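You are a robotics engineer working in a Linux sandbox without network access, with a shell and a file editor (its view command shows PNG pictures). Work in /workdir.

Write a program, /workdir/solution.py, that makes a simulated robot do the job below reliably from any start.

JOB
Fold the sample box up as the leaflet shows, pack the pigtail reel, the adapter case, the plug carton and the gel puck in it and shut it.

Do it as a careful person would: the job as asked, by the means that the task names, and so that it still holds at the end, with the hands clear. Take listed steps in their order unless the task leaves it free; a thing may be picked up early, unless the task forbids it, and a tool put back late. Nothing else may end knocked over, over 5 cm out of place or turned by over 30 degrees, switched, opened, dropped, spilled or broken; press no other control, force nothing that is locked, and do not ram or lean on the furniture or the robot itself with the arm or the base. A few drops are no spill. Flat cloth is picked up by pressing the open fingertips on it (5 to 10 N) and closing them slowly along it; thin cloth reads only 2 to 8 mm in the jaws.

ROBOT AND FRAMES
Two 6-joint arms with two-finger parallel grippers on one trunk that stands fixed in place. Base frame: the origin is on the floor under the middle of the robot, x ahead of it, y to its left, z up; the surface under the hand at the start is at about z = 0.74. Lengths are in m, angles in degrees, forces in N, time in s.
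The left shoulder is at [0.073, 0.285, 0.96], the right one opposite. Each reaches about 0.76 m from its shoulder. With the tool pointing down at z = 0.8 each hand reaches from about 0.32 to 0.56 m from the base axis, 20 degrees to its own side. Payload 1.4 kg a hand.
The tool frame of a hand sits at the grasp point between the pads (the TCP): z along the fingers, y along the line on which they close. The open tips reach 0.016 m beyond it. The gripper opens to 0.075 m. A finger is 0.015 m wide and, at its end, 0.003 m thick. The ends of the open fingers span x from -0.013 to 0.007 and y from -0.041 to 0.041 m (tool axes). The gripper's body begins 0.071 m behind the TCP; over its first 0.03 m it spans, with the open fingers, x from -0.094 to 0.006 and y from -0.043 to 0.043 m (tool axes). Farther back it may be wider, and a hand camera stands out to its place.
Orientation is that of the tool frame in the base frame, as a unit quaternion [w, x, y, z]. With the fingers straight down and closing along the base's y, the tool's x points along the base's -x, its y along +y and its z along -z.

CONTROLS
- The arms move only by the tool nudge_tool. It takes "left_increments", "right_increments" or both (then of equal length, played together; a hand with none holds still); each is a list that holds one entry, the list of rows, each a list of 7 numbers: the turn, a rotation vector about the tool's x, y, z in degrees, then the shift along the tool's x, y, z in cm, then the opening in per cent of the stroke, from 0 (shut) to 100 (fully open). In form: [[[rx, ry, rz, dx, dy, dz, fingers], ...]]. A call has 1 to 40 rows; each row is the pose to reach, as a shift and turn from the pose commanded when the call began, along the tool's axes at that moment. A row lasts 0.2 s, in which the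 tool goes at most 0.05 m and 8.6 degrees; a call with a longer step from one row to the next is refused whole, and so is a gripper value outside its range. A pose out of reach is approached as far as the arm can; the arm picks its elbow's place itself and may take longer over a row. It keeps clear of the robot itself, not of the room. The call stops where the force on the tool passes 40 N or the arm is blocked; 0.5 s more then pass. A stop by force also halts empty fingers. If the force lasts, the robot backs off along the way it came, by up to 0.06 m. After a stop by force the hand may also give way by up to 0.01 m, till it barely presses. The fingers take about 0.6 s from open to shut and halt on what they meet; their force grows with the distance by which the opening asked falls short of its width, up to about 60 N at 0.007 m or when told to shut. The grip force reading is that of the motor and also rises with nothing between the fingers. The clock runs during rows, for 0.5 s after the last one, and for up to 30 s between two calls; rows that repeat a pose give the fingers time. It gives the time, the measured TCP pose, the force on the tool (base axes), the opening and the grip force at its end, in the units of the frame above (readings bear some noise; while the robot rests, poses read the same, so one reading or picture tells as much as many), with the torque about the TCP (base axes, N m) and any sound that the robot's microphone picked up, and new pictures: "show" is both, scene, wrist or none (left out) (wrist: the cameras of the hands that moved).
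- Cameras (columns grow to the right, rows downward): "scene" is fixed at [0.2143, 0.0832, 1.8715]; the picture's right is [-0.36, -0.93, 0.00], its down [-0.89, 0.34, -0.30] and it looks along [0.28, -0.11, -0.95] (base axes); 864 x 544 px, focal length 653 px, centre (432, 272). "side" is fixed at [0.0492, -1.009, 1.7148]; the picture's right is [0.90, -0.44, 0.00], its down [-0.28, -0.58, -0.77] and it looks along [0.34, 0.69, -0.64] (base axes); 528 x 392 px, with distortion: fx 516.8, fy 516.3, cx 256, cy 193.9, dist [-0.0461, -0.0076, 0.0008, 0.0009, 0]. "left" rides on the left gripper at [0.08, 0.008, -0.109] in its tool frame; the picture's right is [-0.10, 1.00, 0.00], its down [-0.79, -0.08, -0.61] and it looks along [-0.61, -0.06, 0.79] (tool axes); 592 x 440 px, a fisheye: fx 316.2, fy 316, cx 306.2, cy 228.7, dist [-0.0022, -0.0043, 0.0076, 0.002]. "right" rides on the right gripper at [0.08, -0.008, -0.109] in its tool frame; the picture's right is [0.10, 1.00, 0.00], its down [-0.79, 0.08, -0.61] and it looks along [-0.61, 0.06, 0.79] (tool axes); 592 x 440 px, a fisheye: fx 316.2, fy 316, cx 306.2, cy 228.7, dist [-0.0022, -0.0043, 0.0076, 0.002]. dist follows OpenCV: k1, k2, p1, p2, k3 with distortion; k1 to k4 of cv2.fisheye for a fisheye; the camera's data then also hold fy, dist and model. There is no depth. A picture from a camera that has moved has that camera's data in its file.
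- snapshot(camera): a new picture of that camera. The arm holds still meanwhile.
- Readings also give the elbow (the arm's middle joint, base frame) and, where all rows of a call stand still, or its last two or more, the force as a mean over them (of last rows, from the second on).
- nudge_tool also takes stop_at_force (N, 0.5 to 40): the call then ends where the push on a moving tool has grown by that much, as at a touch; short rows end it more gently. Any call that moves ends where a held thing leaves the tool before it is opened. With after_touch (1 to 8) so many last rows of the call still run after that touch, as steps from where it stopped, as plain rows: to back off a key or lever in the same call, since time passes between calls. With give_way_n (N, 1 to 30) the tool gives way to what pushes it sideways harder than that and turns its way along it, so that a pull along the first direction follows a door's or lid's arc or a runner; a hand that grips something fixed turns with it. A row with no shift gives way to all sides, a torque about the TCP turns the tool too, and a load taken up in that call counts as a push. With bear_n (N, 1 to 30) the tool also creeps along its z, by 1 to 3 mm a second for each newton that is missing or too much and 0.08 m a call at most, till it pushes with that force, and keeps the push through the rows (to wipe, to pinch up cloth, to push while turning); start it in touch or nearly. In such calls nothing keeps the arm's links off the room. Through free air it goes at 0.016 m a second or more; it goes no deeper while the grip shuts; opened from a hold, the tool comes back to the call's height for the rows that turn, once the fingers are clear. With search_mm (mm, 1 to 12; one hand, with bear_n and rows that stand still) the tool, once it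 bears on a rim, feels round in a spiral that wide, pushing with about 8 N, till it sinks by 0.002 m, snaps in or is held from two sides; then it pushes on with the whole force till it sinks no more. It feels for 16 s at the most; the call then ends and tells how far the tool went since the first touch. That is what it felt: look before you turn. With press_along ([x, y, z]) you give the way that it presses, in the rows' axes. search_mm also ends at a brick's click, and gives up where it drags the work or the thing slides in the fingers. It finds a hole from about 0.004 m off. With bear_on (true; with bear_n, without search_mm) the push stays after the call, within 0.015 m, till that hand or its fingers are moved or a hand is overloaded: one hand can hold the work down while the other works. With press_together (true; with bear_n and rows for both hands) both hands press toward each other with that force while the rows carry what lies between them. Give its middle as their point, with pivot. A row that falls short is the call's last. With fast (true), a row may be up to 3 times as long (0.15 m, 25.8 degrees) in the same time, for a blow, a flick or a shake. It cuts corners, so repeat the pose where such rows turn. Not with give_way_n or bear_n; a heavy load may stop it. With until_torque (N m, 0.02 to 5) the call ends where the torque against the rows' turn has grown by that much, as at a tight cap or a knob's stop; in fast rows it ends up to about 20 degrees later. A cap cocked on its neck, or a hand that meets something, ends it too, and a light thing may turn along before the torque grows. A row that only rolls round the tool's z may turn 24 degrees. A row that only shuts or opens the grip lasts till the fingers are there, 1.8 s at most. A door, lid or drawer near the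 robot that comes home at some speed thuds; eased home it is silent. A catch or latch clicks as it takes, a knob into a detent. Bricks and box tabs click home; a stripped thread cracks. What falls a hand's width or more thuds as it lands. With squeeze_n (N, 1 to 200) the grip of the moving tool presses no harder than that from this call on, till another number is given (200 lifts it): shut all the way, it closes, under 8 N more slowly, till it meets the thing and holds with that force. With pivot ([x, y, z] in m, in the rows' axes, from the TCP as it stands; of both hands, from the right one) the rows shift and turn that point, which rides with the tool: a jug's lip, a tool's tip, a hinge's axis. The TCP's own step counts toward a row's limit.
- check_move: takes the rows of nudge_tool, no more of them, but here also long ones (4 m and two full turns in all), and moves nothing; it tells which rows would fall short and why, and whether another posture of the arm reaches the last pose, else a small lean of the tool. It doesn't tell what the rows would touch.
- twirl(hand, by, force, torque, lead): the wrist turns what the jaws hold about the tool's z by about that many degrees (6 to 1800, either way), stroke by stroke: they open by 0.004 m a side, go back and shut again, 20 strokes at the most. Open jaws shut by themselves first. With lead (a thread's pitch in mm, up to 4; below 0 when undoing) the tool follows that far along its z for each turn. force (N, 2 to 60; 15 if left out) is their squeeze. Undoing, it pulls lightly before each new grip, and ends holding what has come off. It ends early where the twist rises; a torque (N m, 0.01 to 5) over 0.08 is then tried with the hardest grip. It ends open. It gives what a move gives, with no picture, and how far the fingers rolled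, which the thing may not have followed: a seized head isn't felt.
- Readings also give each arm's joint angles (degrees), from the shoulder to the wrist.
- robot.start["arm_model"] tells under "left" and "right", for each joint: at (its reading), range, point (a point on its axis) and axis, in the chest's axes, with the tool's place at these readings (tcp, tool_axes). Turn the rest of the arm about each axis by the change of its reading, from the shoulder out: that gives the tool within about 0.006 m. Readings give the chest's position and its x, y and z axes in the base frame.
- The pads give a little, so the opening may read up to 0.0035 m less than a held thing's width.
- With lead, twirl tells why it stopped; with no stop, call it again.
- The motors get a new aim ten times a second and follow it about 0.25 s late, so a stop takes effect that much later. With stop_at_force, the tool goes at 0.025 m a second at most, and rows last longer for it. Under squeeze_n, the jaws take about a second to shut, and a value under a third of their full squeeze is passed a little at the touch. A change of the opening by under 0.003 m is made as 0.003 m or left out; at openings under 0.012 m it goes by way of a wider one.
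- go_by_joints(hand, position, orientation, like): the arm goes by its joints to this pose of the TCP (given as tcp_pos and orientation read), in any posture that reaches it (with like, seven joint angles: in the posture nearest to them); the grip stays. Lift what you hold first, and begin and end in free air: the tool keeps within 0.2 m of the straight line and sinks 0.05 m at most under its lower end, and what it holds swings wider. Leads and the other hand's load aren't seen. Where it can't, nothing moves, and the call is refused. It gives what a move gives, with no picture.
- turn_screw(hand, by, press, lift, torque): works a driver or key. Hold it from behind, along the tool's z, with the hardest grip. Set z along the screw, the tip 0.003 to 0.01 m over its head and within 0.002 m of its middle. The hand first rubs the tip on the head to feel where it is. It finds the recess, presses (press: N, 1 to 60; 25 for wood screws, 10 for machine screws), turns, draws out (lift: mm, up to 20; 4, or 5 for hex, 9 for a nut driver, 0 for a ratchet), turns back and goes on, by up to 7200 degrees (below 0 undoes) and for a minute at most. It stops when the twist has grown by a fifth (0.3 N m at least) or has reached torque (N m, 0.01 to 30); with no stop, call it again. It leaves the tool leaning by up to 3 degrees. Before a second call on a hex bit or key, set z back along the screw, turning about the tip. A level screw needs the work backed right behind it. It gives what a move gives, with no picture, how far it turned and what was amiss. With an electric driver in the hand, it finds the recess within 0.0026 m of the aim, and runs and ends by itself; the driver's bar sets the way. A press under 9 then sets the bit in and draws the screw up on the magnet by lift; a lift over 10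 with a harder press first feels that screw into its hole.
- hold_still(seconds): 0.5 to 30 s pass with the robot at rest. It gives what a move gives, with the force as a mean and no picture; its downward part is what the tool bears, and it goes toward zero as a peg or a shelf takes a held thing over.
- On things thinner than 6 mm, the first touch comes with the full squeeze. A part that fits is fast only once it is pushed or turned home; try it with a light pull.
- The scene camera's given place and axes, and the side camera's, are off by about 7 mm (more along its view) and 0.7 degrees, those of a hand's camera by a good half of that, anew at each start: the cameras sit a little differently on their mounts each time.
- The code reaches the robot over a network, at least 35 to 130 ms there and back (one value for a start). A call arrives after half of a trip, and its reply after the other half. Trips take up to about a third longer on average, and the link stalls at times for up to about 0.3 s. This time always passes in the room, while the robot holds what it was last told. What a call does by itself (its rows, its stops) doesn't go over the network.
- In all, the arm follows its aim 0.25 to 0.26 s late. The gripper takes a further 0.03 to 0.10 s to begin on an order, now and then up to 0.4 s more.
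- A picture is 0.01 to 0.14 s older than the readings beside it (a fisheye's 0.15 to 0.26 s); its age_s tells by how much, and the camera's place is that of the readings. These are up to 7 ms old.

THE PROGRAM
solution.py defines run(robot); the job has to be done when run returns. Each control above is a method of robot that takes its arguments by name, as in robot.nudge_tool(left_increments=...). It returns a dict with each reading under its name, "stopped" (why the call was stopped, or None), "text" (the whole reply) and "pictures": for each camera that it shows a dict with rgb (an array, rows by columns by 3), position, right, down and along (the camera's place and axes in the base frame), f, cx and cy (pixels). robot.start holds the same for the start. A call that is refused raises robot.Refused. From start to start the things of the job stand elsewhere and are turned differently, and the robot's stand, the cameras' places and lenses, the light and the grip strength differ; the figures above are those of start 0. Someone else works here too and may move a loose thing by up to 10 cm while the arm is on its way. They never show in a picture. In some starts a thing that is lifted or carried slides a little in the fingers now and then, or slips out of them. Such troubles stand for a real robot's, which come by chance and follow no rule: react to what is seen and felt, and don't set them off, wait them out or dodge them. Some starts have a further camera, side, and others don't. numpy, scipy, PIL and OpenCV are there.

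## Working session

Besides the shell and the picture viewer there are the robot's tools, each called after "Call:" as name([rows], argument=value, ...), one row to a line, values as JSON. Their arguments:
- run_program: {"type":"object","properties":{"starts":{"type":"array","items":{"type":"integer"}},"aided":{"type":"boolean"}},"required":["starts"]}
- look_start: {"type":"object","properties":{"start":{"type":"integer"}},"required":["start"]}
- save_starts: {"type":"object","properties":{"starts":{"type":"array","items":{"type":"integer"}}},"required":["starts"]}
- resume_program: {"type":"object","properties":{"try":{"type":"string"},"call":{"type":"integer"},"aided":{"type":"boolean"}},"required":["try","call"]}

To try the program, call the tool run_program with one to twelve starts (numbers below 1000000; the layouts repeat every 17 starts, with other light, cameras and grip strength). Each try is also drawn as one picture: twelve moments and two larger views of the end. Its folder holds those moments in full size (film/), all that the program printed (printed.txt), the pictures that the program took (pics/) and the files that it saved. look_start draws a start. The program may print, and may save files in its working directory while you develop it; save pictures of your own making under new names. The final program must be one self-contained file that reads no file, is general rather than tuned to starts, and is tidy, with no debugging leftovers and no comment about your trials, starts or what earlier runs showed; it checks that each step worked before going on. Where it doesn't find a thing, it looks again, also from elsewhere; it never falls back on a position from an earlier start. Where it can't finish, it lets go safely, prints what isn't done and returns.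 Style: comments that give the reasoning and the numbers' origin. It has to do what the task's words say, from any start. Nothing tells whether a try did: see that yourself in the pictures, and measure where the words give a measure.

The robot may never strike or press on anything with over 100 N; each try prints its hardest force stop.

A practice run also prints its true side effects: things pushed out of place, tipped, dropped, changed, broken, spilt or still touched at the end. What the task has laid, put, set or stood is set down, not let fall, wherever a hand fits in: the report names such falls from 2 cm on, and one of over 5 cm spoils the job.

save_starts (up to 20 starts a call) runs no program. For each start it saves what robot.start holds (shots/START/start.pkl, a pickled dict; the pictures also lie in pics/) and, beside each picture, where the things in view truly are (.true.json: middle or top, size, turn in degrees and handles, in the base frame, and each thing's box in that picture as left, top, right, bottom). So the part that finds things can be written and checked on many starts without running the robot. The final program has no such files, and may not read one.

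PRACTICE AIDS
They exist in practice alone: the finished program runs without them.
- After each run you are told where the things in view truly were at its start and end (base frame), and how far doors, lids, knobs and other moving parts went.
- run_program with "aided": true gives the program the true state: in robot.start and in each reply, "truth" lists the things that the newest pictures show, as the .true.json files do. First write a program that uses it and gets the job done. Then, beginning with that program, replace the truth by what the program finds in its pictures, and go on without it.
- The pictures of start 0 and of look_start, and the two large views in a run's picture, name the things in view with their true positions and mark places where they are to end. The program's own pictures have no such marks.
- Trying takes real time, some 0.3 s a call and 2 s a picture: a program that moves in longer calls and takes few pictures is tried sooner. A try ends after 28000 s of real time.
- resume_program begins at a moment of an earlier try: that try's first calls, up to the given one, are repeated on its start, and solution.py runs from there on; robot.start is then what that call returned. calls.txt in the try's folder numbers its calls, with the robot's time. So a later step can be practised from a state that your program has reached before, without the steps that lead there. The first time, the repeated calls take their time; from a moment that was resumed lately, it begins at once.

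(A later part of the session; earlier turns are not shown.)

Call:
run_program(starts=[8,1,3,4], aided=true)

```text
start 8: the program ran to its end; ended at 562 s after 371 calls; force stops 0; side effects: wb box is still touched; wb box inner is still touched; picture: runs/043_start8/film.png
truly, at the start (base frame, m): sample box middle [0.405, -0.031, 0.741], turned -89.0 degrees; pigtail reel middle [0.48, 0.312, 0.75], turned 4.0 degrees; sample box inside top [0.406, -0.031, 0.743], turned -89.0 degrees; adapter case middle [0.579, -0.227, 0.75], turned -121.0 degrees; plug carton middle [0.269, 0.209, 0.749], turned -17.0 degrees; gel puck middle [0.45, -0.275, 0.749], turned 174.0 degrees; sample box left front ear middle [0.302, 0.082, 0.741], turned to -0.0 degrees (shut 90.0, open 0.0); sample box left side middle [0.403, 0.083, 0.741], turned to 0.0 degrees (shut 90.0, open 0.0); sample box front wall middle [0.305, -0.032, 0.741], turned to -0.0 degrees (shut 90.0, open 0.0); sample box wall top middle [0.279, -0.032, 0.741], turned to -0.0 degrees (shut 90.0, open 0.0); sample box inner wall middle [0.254, -0.032, 0.741], turned to 0.0 degrees (shut 90.0, open 0.0); sample box left back ear middle [0.502, 0.084, 0.741], turned to 0.0 degrees (shut 90.0, open 0.0); sample box back wall middle [0.504, -0.03, 0.741], turned to -0.0 degrees (shut 90.0, open 0.0); sample box right front ear middle [0.304, -0.146, 0.741], turned to -0.0 degrees (shut 90.0, open 0.0); sample box left lid wing middle [0.6, 0.076, 0.741], turned to 0.0 degrees (shut 90.0, open 0.0); sample box right side middle [0.406, -0.145, 0.741], turned to 0.0 degrees (shut 90.0, open 0.0)
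truly, at the end (base frame, m): sample box middle [0.387, 0.044, 0.741], turned -178.0 degrees; pigtail reel middle [0.358, 0.448, 0.75], turned 16.0 degrees; sample box inside top [0.388, 0.042, 0.743], turned -178.0 degrees; adapter case middle [0.459, -0.446, 0.75], turned -180.0 degrees; plug carton middle [0.463, 0.48, 0.749], turned 0.0 degrees; gel puck middle [0.365, -0.446, 0.749], turned 85.0 degrees; sample box inner wall middle [0.385, 0.106, 0.765], turned to 62.2 degrees (shut 90.0, open 0.0); sample box back wall middle [0.391, -0.055, 0.742], turned to 0.0 degrees (shut 90.0, open 0.0); sample box front wall middle [0.385, 0.121, 0.764], turned to 88.6 degrees (shut 90.0, open 0.0); sample box wall top middle [0.385, 0.118, 0.786], turned to 96.3 degrees (shut 90.0, open 0.0); sample box left back ear middle [0.456, -0.031, 0.764], turned to 81.5 degrees (shut 90.0, open 0.0); sample box right back ear middle [0.324, -0.035, 0.764], turned to 81.2 degrees (shut 90.0, open 0.0); sample box left front ear middle [0.448, 0.12, 0.764], turned to 89.5 degrees (shut 90.0, open 0.0); sample box right front ear middle [0.322, 0.116, 0.764], turned to 89.5 degrees (shut 90.0, open 0.0); sample box left side middle [0.479, 0.047, 0.764], turned to 89.9 degrees (shut 90.0, open 0.0); sample box right side middle [0.296, 0.041, 0.764], turned to 89.9 degrees (shut 90.0, open 0.0)
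truly, parts that move: sample box left front ear turns from 90 (shut) to 0 (open) degrees: -0 at the start, -2.2 to 139.7 on the way, 89.5 at the end; sample box left side turns from 90 (shut) to 0 (open) degrees: 0 at the start, 0 to 136.1 on the way, 89.9 at the end; sample box front wall turns from 90 (shut) to 0 (open) degrees: -0 at the start, -0 to 92 on the way, 88.6 at the end; sample box wall top turns from 90 (shut) to 0 (open) degrees: -0 at the start, -0.5 to 101.3 on the way, 96.3 at the end; sample box inner wall turns from 90 (shut) to 0 (open) degrees: 0 at the start, 0 to 62.8 on the way, 62.2 at the end; sample box left back ear turns from 90 (shut) to 0 (open) degrees: 0 at the start, -1.2 to 139.9 on the way, 81.5 at the end; sample box back wall turns from 90 (shut) to 0 (open) degrees: -0 at the start, -0.2 to 2.4 on the way, 0 at the end; sample box right front ear turns from 90 (shut) to 0 (open) degrees: -0 at the start, -2.9 to 139.3 on the way, 89.5 at the end

start 1: the program ran to its end; ended at 155 s after 101 calls; force stops 0; side effects: wb box is still touched; wb box right back ear is still touched; picture: runs/043_start1/film.png
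truly, at the start (base frame, m): sample box middle [0.436, -0.007, 0.741], turned -73.0 degrees; pigtail reel middle [0.51, 0.22, 0.75], turned 156.0 degrees; sample box inside top [0.438, -0.007, 0.743], turned -73.0 degrees; adapter case middle [0.564, -0.189, 0.75], turned -126.0 degrees; plug carton middle [0.364, 0.269, 0.749], turned -146.0 degrees; gel puck middle [0.501, -0.315, 0.749], turned -162.0 degrees; sample box left front ear middle [0.306, 0.073, 0.741], turned to -0.0 degrees (shut 90.0, open 0.0); sample box left side middle [0.404, 0.102, 0.741], turned to 0.0 degrees (shut 90.0, open 0.0); sample box front wall middle [0.341, -0.036, 0.741], turned to -0.0 degrees (shut 90.0, open 0.0); sample box wall top middle [0.317, -0.043, 0.741], turned to -0.0 degrees (shut 90.0, open 0.0); sample box inner wall middle [0.292, -0.051, 0.741], turned to 0.0 degrees (shut 90.0, open 0.0); sample box left back ear middle [0.498, 0.13, 0.741], turned to 0.0 degrees (shut 90.0, open 0.0); sample box back wall middle [0.531, 0.021, 0.741], turned to -0.0 degrees (shut 90.0, open 0.0); sample box right front ear middle [0.372, -0.146, 0.741], turned to -0.0 degrees (shut 90.0, open 0.0); sample box left lid wing middle [0.594, 0.149, 0.741], turned to 0.0 degrees (shut 90.0, open 0.0); sample box right side middle [0.469, -0.117, 0.741], turned to 0.0 degrees (shut 90.0, open 0.0)
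truly, at the end (base frame, m): sample box middle [0.388, -0.036, 0.741], turned -86.0 degrees; pigtail reel middle [0.462, 0.458, 0.75], turned -143.0 degrees; sample box inside top [0.389, -0.035, 0.743], turned -86.0 degrees; adapter case middle [0.443, -0.442, 0.75], turned -180.0 degrees; plug carton middle [0.345, 0.452, 0.749], turned -180.0 degrees; gel puck middle [0.35, -0.444, 0.749], turned -167.0 degrees; sample box right back ear middle [0.494, -0.142, 0.741], turned to -0.0 degrees (shut 90.0, open 0.0); sample box left side middle [0.379, 0.078, 0.742], turned to 0.0 degrees (shut 90.0, open 0.0); sample box back wall middle [0.487, -0.029, 0.741], turned to 0.0 degrees (shut 90.0, open 0.0); sample box right side middle [0.396, -0.149, 0.742], turned to 0.0 degrees (shut 90.0, open 0.0); sample box left back ear middle [0.478, 0.085, 0.742], turned to 0.1 degrees (shut 90.0, open 0.0); sample box right lid wing middle [0.591, -0.126, 0.742], turned to 0.0 degrees (shut 90.0, open 0.0); sample box front wall middle [0.288, -0.043, 0.742], turned to 0.0 degrees (shut 90.0, open 0.0); sample box left front ear middle [0.278, 0.071, 0.742], turned to 0.0 degrees (shut 90.0, open 0.0); sample box lid middle [0.58, -0.022, 0.742], turned to -0.0 degrees (shut 90.0, open 0.0); sample box wall top middle [0.263, -0.044, 0.742], turned to -0.0 degrees (shut 90.0, open 0.0)
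truly, parts that move: sample box left front ear turns from 90 (shut) to 0 (open) degrees: -0 at the start, -0 to -0 on the way, 0 at the end; sample box left side turns from 90 (shut) to 0 (open) degrees: 0 at the start, 0 to 0 on the way, 0 at the end; sample box front wall turns from 90 (shut) to 0 (open) degrees: -0 at the start, -0 to -0 on the way, 0 at the end; sample box wall top turns from 90 (shut) to 0 (open) degrees: -0 at the start, -0 to -0 on the way, -0 at the end; sample box inner wall turns from 90 (shut) to 0 (open) degrees: 0 at the start, 0 to 0 on the way, -0 at the end; sample box left back ear turns from 90 (shut) to 0 (open) degrees: 0 at the start, 0 to 0.1 on the way, 0.1 at the end; sample box back wall turns from 90 (shut) to 0 (open) degrees: -0 at the start, -0 to -0 on the way, 0 at the end; sample box right front ear turns from 90 (shut) to 0 (open) degrees: -0 at the start, -0 to -0 on the way, 0 at the end

start 3: the program ran to its end; ended at 259 s after 171 calls; force stops 0; side effects: wb box is still touched; picture: runs/043_start3/film.png
truly, at the start (base frame, m): sample box middle [0.437, -0.002, 0.741], turned -111.0 degrees; pigtail reel middle [0.441, 0.243, 0.75], turned 174.0 degrees; sample box inside top [0.439, -0.002, 0.743], turned -111.0 degrees; adapter case middle [0.431, -0.383, 0.75], turned -8.0 degrees; plug carton middle [0.508, 0.404, 0.749], turned -147.0 degrees; gel puck middle [0.651, -0.26, 0.749], turned 160.0 degrees; sample box right front ear middle [0.301, -0.071, 0.741], turned to -0.0 degrees (shut 90.0, open 0.0); sample box right side middle [0.396, -0.108, 0.741], turned to 0.0 degrees (shut 90.0, open 0.0); sample box front wall middle [0.344, 0.034, 0.741], turned to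 -0.0 degrees (shut 90.0, open 0.0); sample box wall top middle [0.32, 0.043, 0.741], turned to -0.0 degrees (shut 90.0, open 0.0); sample box right back ear middle [0.488, -0.143, 0.741], turned to 0.0 degrees (shut 90.0, open 0.0); sample box inner wall middle [0.297, 0.052, 0.741], turned to 0.0 degrees (shut 90.0, open 0.0); sample box back wall middle [0.53, -0.037, 0.741], turned to -0.0 degrees (shut 90.0, open 0.0); sample box right lid wing middle [0.583, -0.169, 0.741], turned to 0.0 degrees (shut 90.0, open 0.0); sample box left front ear middle [0.383, 0.141, 0.741], turned to -0.0 degrees (shut 90.0, open 0.0); sample box left side middle [0.478, 0.105, 0.741], turned to 0.0 degrees (shut 90.0, open 0.0)
truly, at the end (base frame, m): sample box middle [0.379, -0.028, 0.741], turned -100.0 degrees; pigtail reel middle [0.479, 0.442, 0.75], turned -153.0 degrees; sample box inside top [0.381, -0.028, 0.743], turned -100.0 degrees; adapter case middle [0.354, -0.452, 0.75], turned -1.0 degrees; plug carton middle [0.369, 0.443, 0.749], turned 179.0 degrees; gel puck middle [0.473, -0.451, 0.749], turned 144.0 degrees; sample box right side middle [0.363, -0.122, 0.764], turned to 79.9 degrees (shut 90.0, open 0.0); sample box right back ear middle [0.461, -0.135, 0.764], turned to 6.6 degrees (shut 90.0, open 0.0); sample box right front ear middle [0.263, -0.105, 0.764], turned to -1.2 degrees (shut 90.0, open 0.0); sample box back wall middle [0.477, -0.044, 0.741], turned to 0.0 degrees (shut 90.0, open 0.0); sample box front wall middle [0.281, -0.011, 0.742], turned to 0.2 degrees (shut 90.0, open 0.0); sample box wall top middle [0.256, -0.007, 0.742], turned to -0.0 degrees (shut 90.0, open 0.0); sample box left side middle [0.395, 0.067, 0.764], turned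 to 79.5 degrees (shut 90.0, open 0.0); sample box inner wall middle [0.231, -0.003, 0.742], turned to -0.0 degrees (shut 90.0, open 0.0); sample box left back ear middle [0.491, 0.047, 0.764], turned to 8.1 degrees (shut 90.0, open 0.0); sample box left front ear middle [0.295, 0.084, 0.764], turned to -1.3 degrees (shut 90.0, open 0.0)
truly, parts that move: sample box right front ear turns from 90 (shut) to 0 (open) degrees: -0 at the start, -3.3 to 0.2 on the way, -1.2 at the end; sample box right side turns from 90 (shut) to 0 (open) degrees: 0 at the start, 0 to 136.9 on the way, 79.9 at the end; sample box front wall turns from 90 (shut) to 0 (open) degrees: -0 at the start, -0 to 0.2 on the way, 0.2 at the end; sample box wall top turns from 90 (shut) to 0 (open) degrees: -0 at the start, -0 to -0 on the way, -0 at the end; sample box right back ear turns from 90 (shut) to 0 (open) degrees: 0 at the start, -1 to 41.6 on the way, 6.6 at the end; sample box inner wall turns from 90 (shut) to 0 (open) degrees: 0 at the start, 0 to 0 on the way, -0 at the end; sample box back wall turns from 90 (shut) to 0 (open) degrees: -0 at the start, -0.1 to 1.7 on the way, 0 at the end; sample box right lid wing turns from 90 (shut) to 0 (open) degrees: 0 at the start, 0 to 0 on the way, 0 at the end

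start 4: the program ran to its end; ended at 261 s after 169 calls; force stops 0; side effects: wb box is still touched; wb box right side is still touched; picture: runs/043_start4/film.png
truly, at the start (base frame, m): sample box middle [0.464, -0.121, 0.741], turned 71.0 degrees; pigtail reel middle [0.425, 0.242, 0.75], turned -17.0 degrees; sample box inside top [0.462, -0.12, 0.743], turned 71.0 degrees; adapter case middle [0.39, -0.46, 0.75], turned 81.0 degrees; plug carton middle [0.351, 0.105, 0.749], turned -21.0 degrees; gel puck middle [0.233, -0.296, 0.749], turned -26.0 degrees; sample box right lid wing middle [0.311, 0.041, 0.741], turned to 0.0 degrees (shut 90.0, open 0.0); sample box lid middle [0.281, -0.059, 0.741], turned to 0.0 degrees (shut 90.0, open 0.0); sample box lid flap middle [0.196, -0.03, 0.741], turned to 0.0 degrees (shut 90.0, open 0.0); sample box back wall middle [0.37, -0.089, 0.741], turned to -0.0 degrees (shut 90.0, open 0.0); sample box right back ear middle [0.407, 0.019, 0.741], turned to 0.0 degrees (shut 90.0, open 0.0); sample box left lid wing middle [0.244, -0.156, 0.741], turned to 0.0 degrees (shut 90.0, open 0.0); sample box left back ear middle [0.334, -0.197, 0.741], turned to 0.0 degrees (shut 90.0, open 0.0); sample box left side middle [0.427, -0.229, 0.741], turned to 0.0 degrees (shut 90.0, open 0.0); sample box right side middle [0.5, -0.012, 0.741], turned to 0.0 degrees (shut 90.0, open 0.0); sample box left front ear middle [0.523, -0.261, 0.741], turned to -0.0 degrees (shut 90.0, open 0.0)
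truly, at the end (base frame, m): sample box middle [0.383, -0.06, 0.741], turned 79.0 degrees; pigtail reel middle [0.35, 0.441, 0.75], turned 2.0 degrees; sample box inside top [0.382, -0.06, 0.743], turned 79.0 degrees; adapter case middle [0.39, -0.46, 0.75], turned 81.0 degrees; plug carton middle [0.453, 0.472, 0.749], turned 1.0 degrees; gel puck middle [0.28, -0.448, 0.749], turned -109.0 degrees; sample box right side middle [0.402, 0.037, 0.763], turned to 71.6 degrees (shut 90.0, open 0.0); sample box left back ear middle [0.269, -0.136, 0.763], turned to -1.2 degrees (shut 90.0, open 0.0); sample box right back ear middle [0.305, 0.056, 0.763], turned to -1.3 degrees (shut 90.0, open 0.0); sample box right front ear middle [0.501, 0.015, 0.764], turned to 7.0 degrees (shut 90.0, open 0.0); sample box left side middle [0.366, -0.154, 0.764], turned to 80.1 degrees (shut 90.0, open 0.0); sample box left lid wing middle [0.171, -0.126, 0.742], turned to 0.0 degrees (shut 90.0, open 0.0); sample box front wall middle [0.481, -0.078, 0.742], turned to 0.9 degrees (shut 90.0, open 0.0); sample box back wall middle [0.286, -0.042, 0.741], turned to 0.0 degrees (shut 90.0, open 0.0); sample box wall top middle [0.506, -0.083, 0.742], turned to -0.1 degrees (shut 90.0, open 0.0); sample box lid middle [0.194, -0.024, 0.741], turned to -0.0 degrees (shut 90.0, open 0.0)
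truly, parts that move: sample box right lid wing turns from 90 (shut) to 0 (open) degrees: 0 at the start, 0 to 0 on the way, 0 at the end; sample box lid turns from 90 (shut) to 0 (open) degrees: 0 at the start, 0 to 0 on the way, -0 at the end; sample box lid flap turns from 90 (shut) to 0 (open) degrees: 0 at the start, 0 to 0 on the way, 0 at the end; sample box back wall turns from 90 (shut) to 0 (open) degrees: -0 at the start, -1.6 to 0.1 on the way, 0 at the end; sample box right back ear turns from 90 (shut) to 0 (open) degrees: 0 at the start, -3.4 to 0.2 on the way, -1.3 at the end; sample box left lid wing turns from 90 (shut) to 0 (open) degrees: 0 at the start, 0 to 0 on the way, 0 at the end; sample box left back ear turns from 90 (shut) to 0 (open) degrees: 0 at the start, -4.4 to 0.1 on the way, -1.2 at the end; sample box left side turns from 90 (shut) to 0 (open) degrees: 0 at the start, 0 to 137.5 on the way, 80.1 at the end
```

```bash
cd /workdir; ./lgs 4 "mark|!!|Trouble|Error|line |rolled|squeezed|dragged|search" 170
```

```text
##### /workdir/runs/043_start1
=== mark items call 49 t=83
=== mark slide call 63 t=108
  File "solution.py", line 1359, in stages
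    for n, f in fs: f(rig); rig.mark(n)
  File "solution.py", line 1391, in f
  File "solution.py", line 1132, in fold_side
  File "solution.py", line 1014, in shut_on_card
    raise Trouble(f"the {hand} hand hasn't got the card")
<run_path>.Trouble: the right hand hasn't got the card
##### /workdir/runs/043_start3
=== mark items call 55 t=84
=== mark slide call 69 t=109
=== mark side1 call 118 t=181
=== mark side2 call 166 t=250
  File "solution.py", line 1359, in stages
    for n, f in fs: f(rig); rig.mark(n)
  File "solution.py", line 1397, in f
  File "solution.py", line 1145, in fold_ear
  File "solution.py", line 1008, in plan_pinch
  File "solution.py", line 779, in easiest
    raise Trouble(f"the {hand} hand can't reach")
<run_path>.Trouble: the left hand can't reach
##### /workdir/runs/043_start4
search ['adapter case']
=== mark items call 51 t=80
=== mark slide call 65 t=107
=== mark side1 call 116 t=180
=== mark side2 call 163 t=249
[169] !! None ["right hand out of reach, approached as far as the arm can: row 22 (row 22: the arm would meet the robot's body; short by 0.005 m and 0.0 degrees)"]
  File "solution.py", line 1147, in fold_ear
  File "solution.py", line 1025, in pinch
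  File "solution.py", line 789, in travel
  File "solution.py", line 738, in go
  File "solution.py", line 729, in move
    raise Trouble(reply["stopped"] or "an arm fell short of its pose")
<run_path>.Trouble: an arm fell short of its pose
##### /workdir/runs/043_start8
=== mark items call 58 t=88
=== mark slide call 72 t=114
=== mark side1 call 116 t=178
=== mark side2 call 167 t=247
=== mark ears1 call 212 t=320
=== mark ears2 call 261 t=395
=== mark turn call 276 t=417
=== mark front call 305 t=464
=== mark curl call 322 t=488
[335] rolled: l tip[  3 -57  45] miss[ 1  7 31][ 3 -1  0] g32.1/23 F[ 3 -7 19] box 0.388 0.040 0 y-178 t0 e[-3 -2  0]-2 front=92/35 top=41/62 inner=56/0 S+=83/78 E+-=106/
[340] squeezed: l tip[  0 -65  48] miss[ 0  8 32][3 0 1] g0.0/46 F[ 2 -3 17] box 0.388 0.040 0 y-178 t0 e[-3 -2  0]-2 front=91/35 top=68/62 inner=23/0 E+-=104/82 E--=104/
[346] dragged 24: l tip[  3 -67  41] miss[ 3  6 26][3 0 0] g0.0/46 F[ 2 -2 30] box 0.388 0.040 0 y-178 t0 e[-3 -2  0]-2 top=78/62 inner=17/0 S+=88/78 S-=88/77 E--=104/83 
[352] squeezed: l tip[ -6 -52  30] miss[-6 21  7][5 1 0] g0.0/3 F[2 0 3] box 0.388 0.040 0 y-178 t0 e[-3 -2  0]-2 front=87/35 top=89/62 inner=46/0 S+=89/78 E+-=89/82 S-=8
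[358] dragged 24: l tip[ -9 -52   1] miss[ -9  21 -22][5 3 0] g0.0/3 F[0 2 7] box 0.388 0.040 0 y-178 t0 e[-3 -2  0]-2 front=89/35 top=97/62 inner=61/0
[364] squeezed: l tip[ -5 -52  35] miss[-5 21  6][5 1 0] g0.0/0 F[1 1 4] box 0.387 0.043 0 y-178 t0 e[-2 -5  0]-2 front=84/35 top=79/62 inner=46/0
[370] dragged 24: l tip[ -6 -55   4] miss[ -6  18 -25][4 2 0] g0.0/0 F[0 2 4] box 0.387 0.043 0 y-178 t0 e[-2 -5  0]-2 front=89/35 top=97/62 inner=61/0
  File "solution.py", line 1359, in stages
    for n, f in fs: f(rig); rig.mark(n)
  File "solution.py", line 1407, in s_roll
    roll_front(rig); seat_tabs(rig); let_up(rig, "right"); rig.last = {}; rig.note("rolled", "left")
  File "solution.py", line 1291, in seat_tabs
    raise Trouble("the tabs haven't clicked into their slots")
<run_path>.Trouble: the tabs haven't clicked into their slots
```

```bash
cd /workdir; ls; wc -l src/* dev/*; cat src/a_geom.py
```

```text
L.py
__pycache__
dev
geo.py
ld.py
lg
lgs
log.txt
mk
mont.py
pics
resume.txt
runs
shots
solution.py
src
start0
t.py
t1.py
t10.py
t11.py
t12.py
t13.py
t14.py
t15.py
t16.py
t17.py
t2.py
t3.pkl
t3.py
t4.py
t5.py
t6.py
t7.py
t8.py
t9.py
v.py
   148 src/a_geom.py
   437 src/b_vision.py
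   221 src/c_robot.py
   148 src/d_items.py
   343 src/e_fold.py
    73 dev/aid0.py
   116 dev/box0.py
    19 dev/cam0.py
    19 dev/e1.py
    22 dev/e10.py
    40 dev/e11.py
    17 dev/e2.py
    21 dev/e3.py
    20 dev/e4.py
    16 dev/e5.py
    21 dev/e6.py
    33 dev/e7.py
    23 dev/e8.py
    14 dev/e9.py
    40 dev/f1.py
    73 dev/f2.py
    29 dev/fin0.py
    72 dev/h.py
    53 dev/kin0.py
    70 dev/lib0.py
  2088 total
import re
from collections import namedtuple

import cv2
import numpy as np
from scipy.spatial.transform import Rotation

# ---------------------------------------------------------------- geometry
# Lengths are in m, angles in degrees, poses are 4 x 4 matrices.

TABLE = 0.74
HANDS = ("left", "right")
OTHER = {"left": "right", "right": "left"}
SIDE = {"left": 1, "right": -1}  # the sign of y at that hand's shoulder
X, Y, UP = np.eye(3)
ZERO = np.zeros(3)


def sin(a):
    return np.sin(np.radians(a))


def cos(a):
    return np.cos(np.radians(a))


def unit(v):
    return np.asarray(v, float) / np.linalg.norm(v)


def wrap(a, period=360):
    return (a + period / 2) % period - period / 2


def turn(vector):
    """Rotation matrix of a rotation vector."""
    return cv2.Rodrigues(np.radians(np.asarray(vector, float)))[0]


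def turn_of(R):
    return np.degrees(Rotation.from_matrix(R[:3, :3]).as_rotvec())


def pose(R=np.eye(3), p=ZERO):
    T = np.eye(4)
    T[:3, :3], T[:3, 3] = R, p
    return T


def shift(p):
    return pose(p=p)


def inv(T):
    return pose(T[:3, :3].T, -T[:3, :3].T @ T[:3, 3])


def apply(T, points):
    return np.asarray(points) @ T[:3, :3].T + T[:3, 3]


def about(point, vector):
    """The motion that turns by a rotation vector about a point."""
    R = turn(vector)
    return pose(R, point - R @ point)


def on_table(x, y, yaw):
    return pose(turn(yaw * UP), [x, y, TABLE])


def yaw_of(T):
    return np.degrees(np.arctan2(T[1, 0], T[0, 0]))


def between(A, B, t):
    return pose(A[:3, :3] @ turn(t * turn_of(inv(A) @ B)), (1 - t) * A[:3, 3] + t * B[:3, 3])


# ---------------------------------------------------------------- the arms
# Link lengths and joint ranges are those of robot.start["arm_model"], in closed form.

LOW = np.array([-148, -88, 2, -88, 2, -118.0])
HIGH = np.array([173, 118, 175, 88, 178, 118.0])
UPPER, FORE, KINK, NECK = 0.264, 0.2523, 13.76, 0.074
WRIST = np.array([-0.044, 0, -0.1664])  # where the last two axes meet, in the tool frame
TIP = np.array([0.001, 0, 0.016])  # the middle of the fingers' ends
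STROKE = 0.075


def shoulder(hand):
    return np.array([0.06, 0.3 * SIDE[hand], 0.96])


def links(hand, q):
    """Shoulder, elbow, forearm's end, wrist, the axes of the neck between them, tool pose."""
    s = -SIDE[hand]
    A = turn(s * q[0] * UP)
    S = shoulder(hand) + 0.02 * A[:, 0]
    E = S + UPPER * A @ turn(q[1] * Y)[:, 2]
    F = E + FORE * A @ turn((q[1] + q[2] - KINK) * Y)[:, 2]
    N = A @ turn((q[1] + q[2] + q[3]) * Y)
    W = F + NECK * N[:, 2]
    R = N @ turn(s * (q[4] - 90) * X) @ turn(s * q[5] * UP)
    return S, E, F, W, N, pose(R, W - R @ WRIST)


def tool_at(hand, q):
    return links(hand, q)[-1]


def joints(hand, T):
    """Joint angles for a tool pose, and how far the tightest is from its limit (< 0: out of reach)."""
    s = -SIDE[hand]
    W = apply(T, WRIST) - shoulder(hand)
    az = np.arctan2(W[1], W[0])
    M = turn(-np.degrees(az) * UP) @ T[:3, :3]
    pitch = np.arctan2(M[0, 2], M[2, 2]) % (2 * np.pi)
    r = np.hypot(W[0], W[1]) - 0.02 - NECK * np.sin(pitch)
    z = W[2] - NECK * np.cos(pitch)
    d = np.hypot(r, z)
    bend = np.arccos(np.clip((d * d - UPPER**2 - FORE**2) / (2 * UPPER * FORE), -1, 1))
    q2 = np.arctan2(r, z) - np.arctan2(FORE * np.sin(bend), UPPER + FORE * np.cos(bend))
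    q3 = bend + np.radians(KINK)
    q5 = np.pi / 2 + s * np.arcsin(np.clip(-M[1, 2], -1, 1))
    q = np.degrees([s * az, q2, q3, pitch - q2 - q3, q5, s * np.arctan2(M[1, 0], M[1, 1])])
    return q, min((q - LOW).min(), (HIGH - q).min(), (UPPER + FORE - d) * 1000)


def torques(hand, q, point, push):
    """Joint torques that make a point of the tool push with this force and torque (six numbers)."""
    s = -SIDE[hand]
    S, E, F, W, N, T = links(hand, q)
    axes = np.array([s * UP, N[:, 1], N[:, 1], N[:, 1], s * N[:, 0], s * T[:3, 2]])
    return np.cross(axes, apply(T, point) - [shoulder(hand), S, E, F, W, W]) @ push[:3] + axes @ push[3:]


def finger(side, gap):
    """The end of one finger's pad, in the tool frame."""
    return TIP + side * gap / 2 * Y


def tool(z, camera, place, point=TIP):
    """The tool pose with the fingers along z, the camera towards `camera` and `point` at `place`."""
    z = unit(z)
    x = unit(camera - z * (z @ camera))
    R = np.c_[x, np.cross(z, x), z]
    return pose(R, place - R @ point)
```

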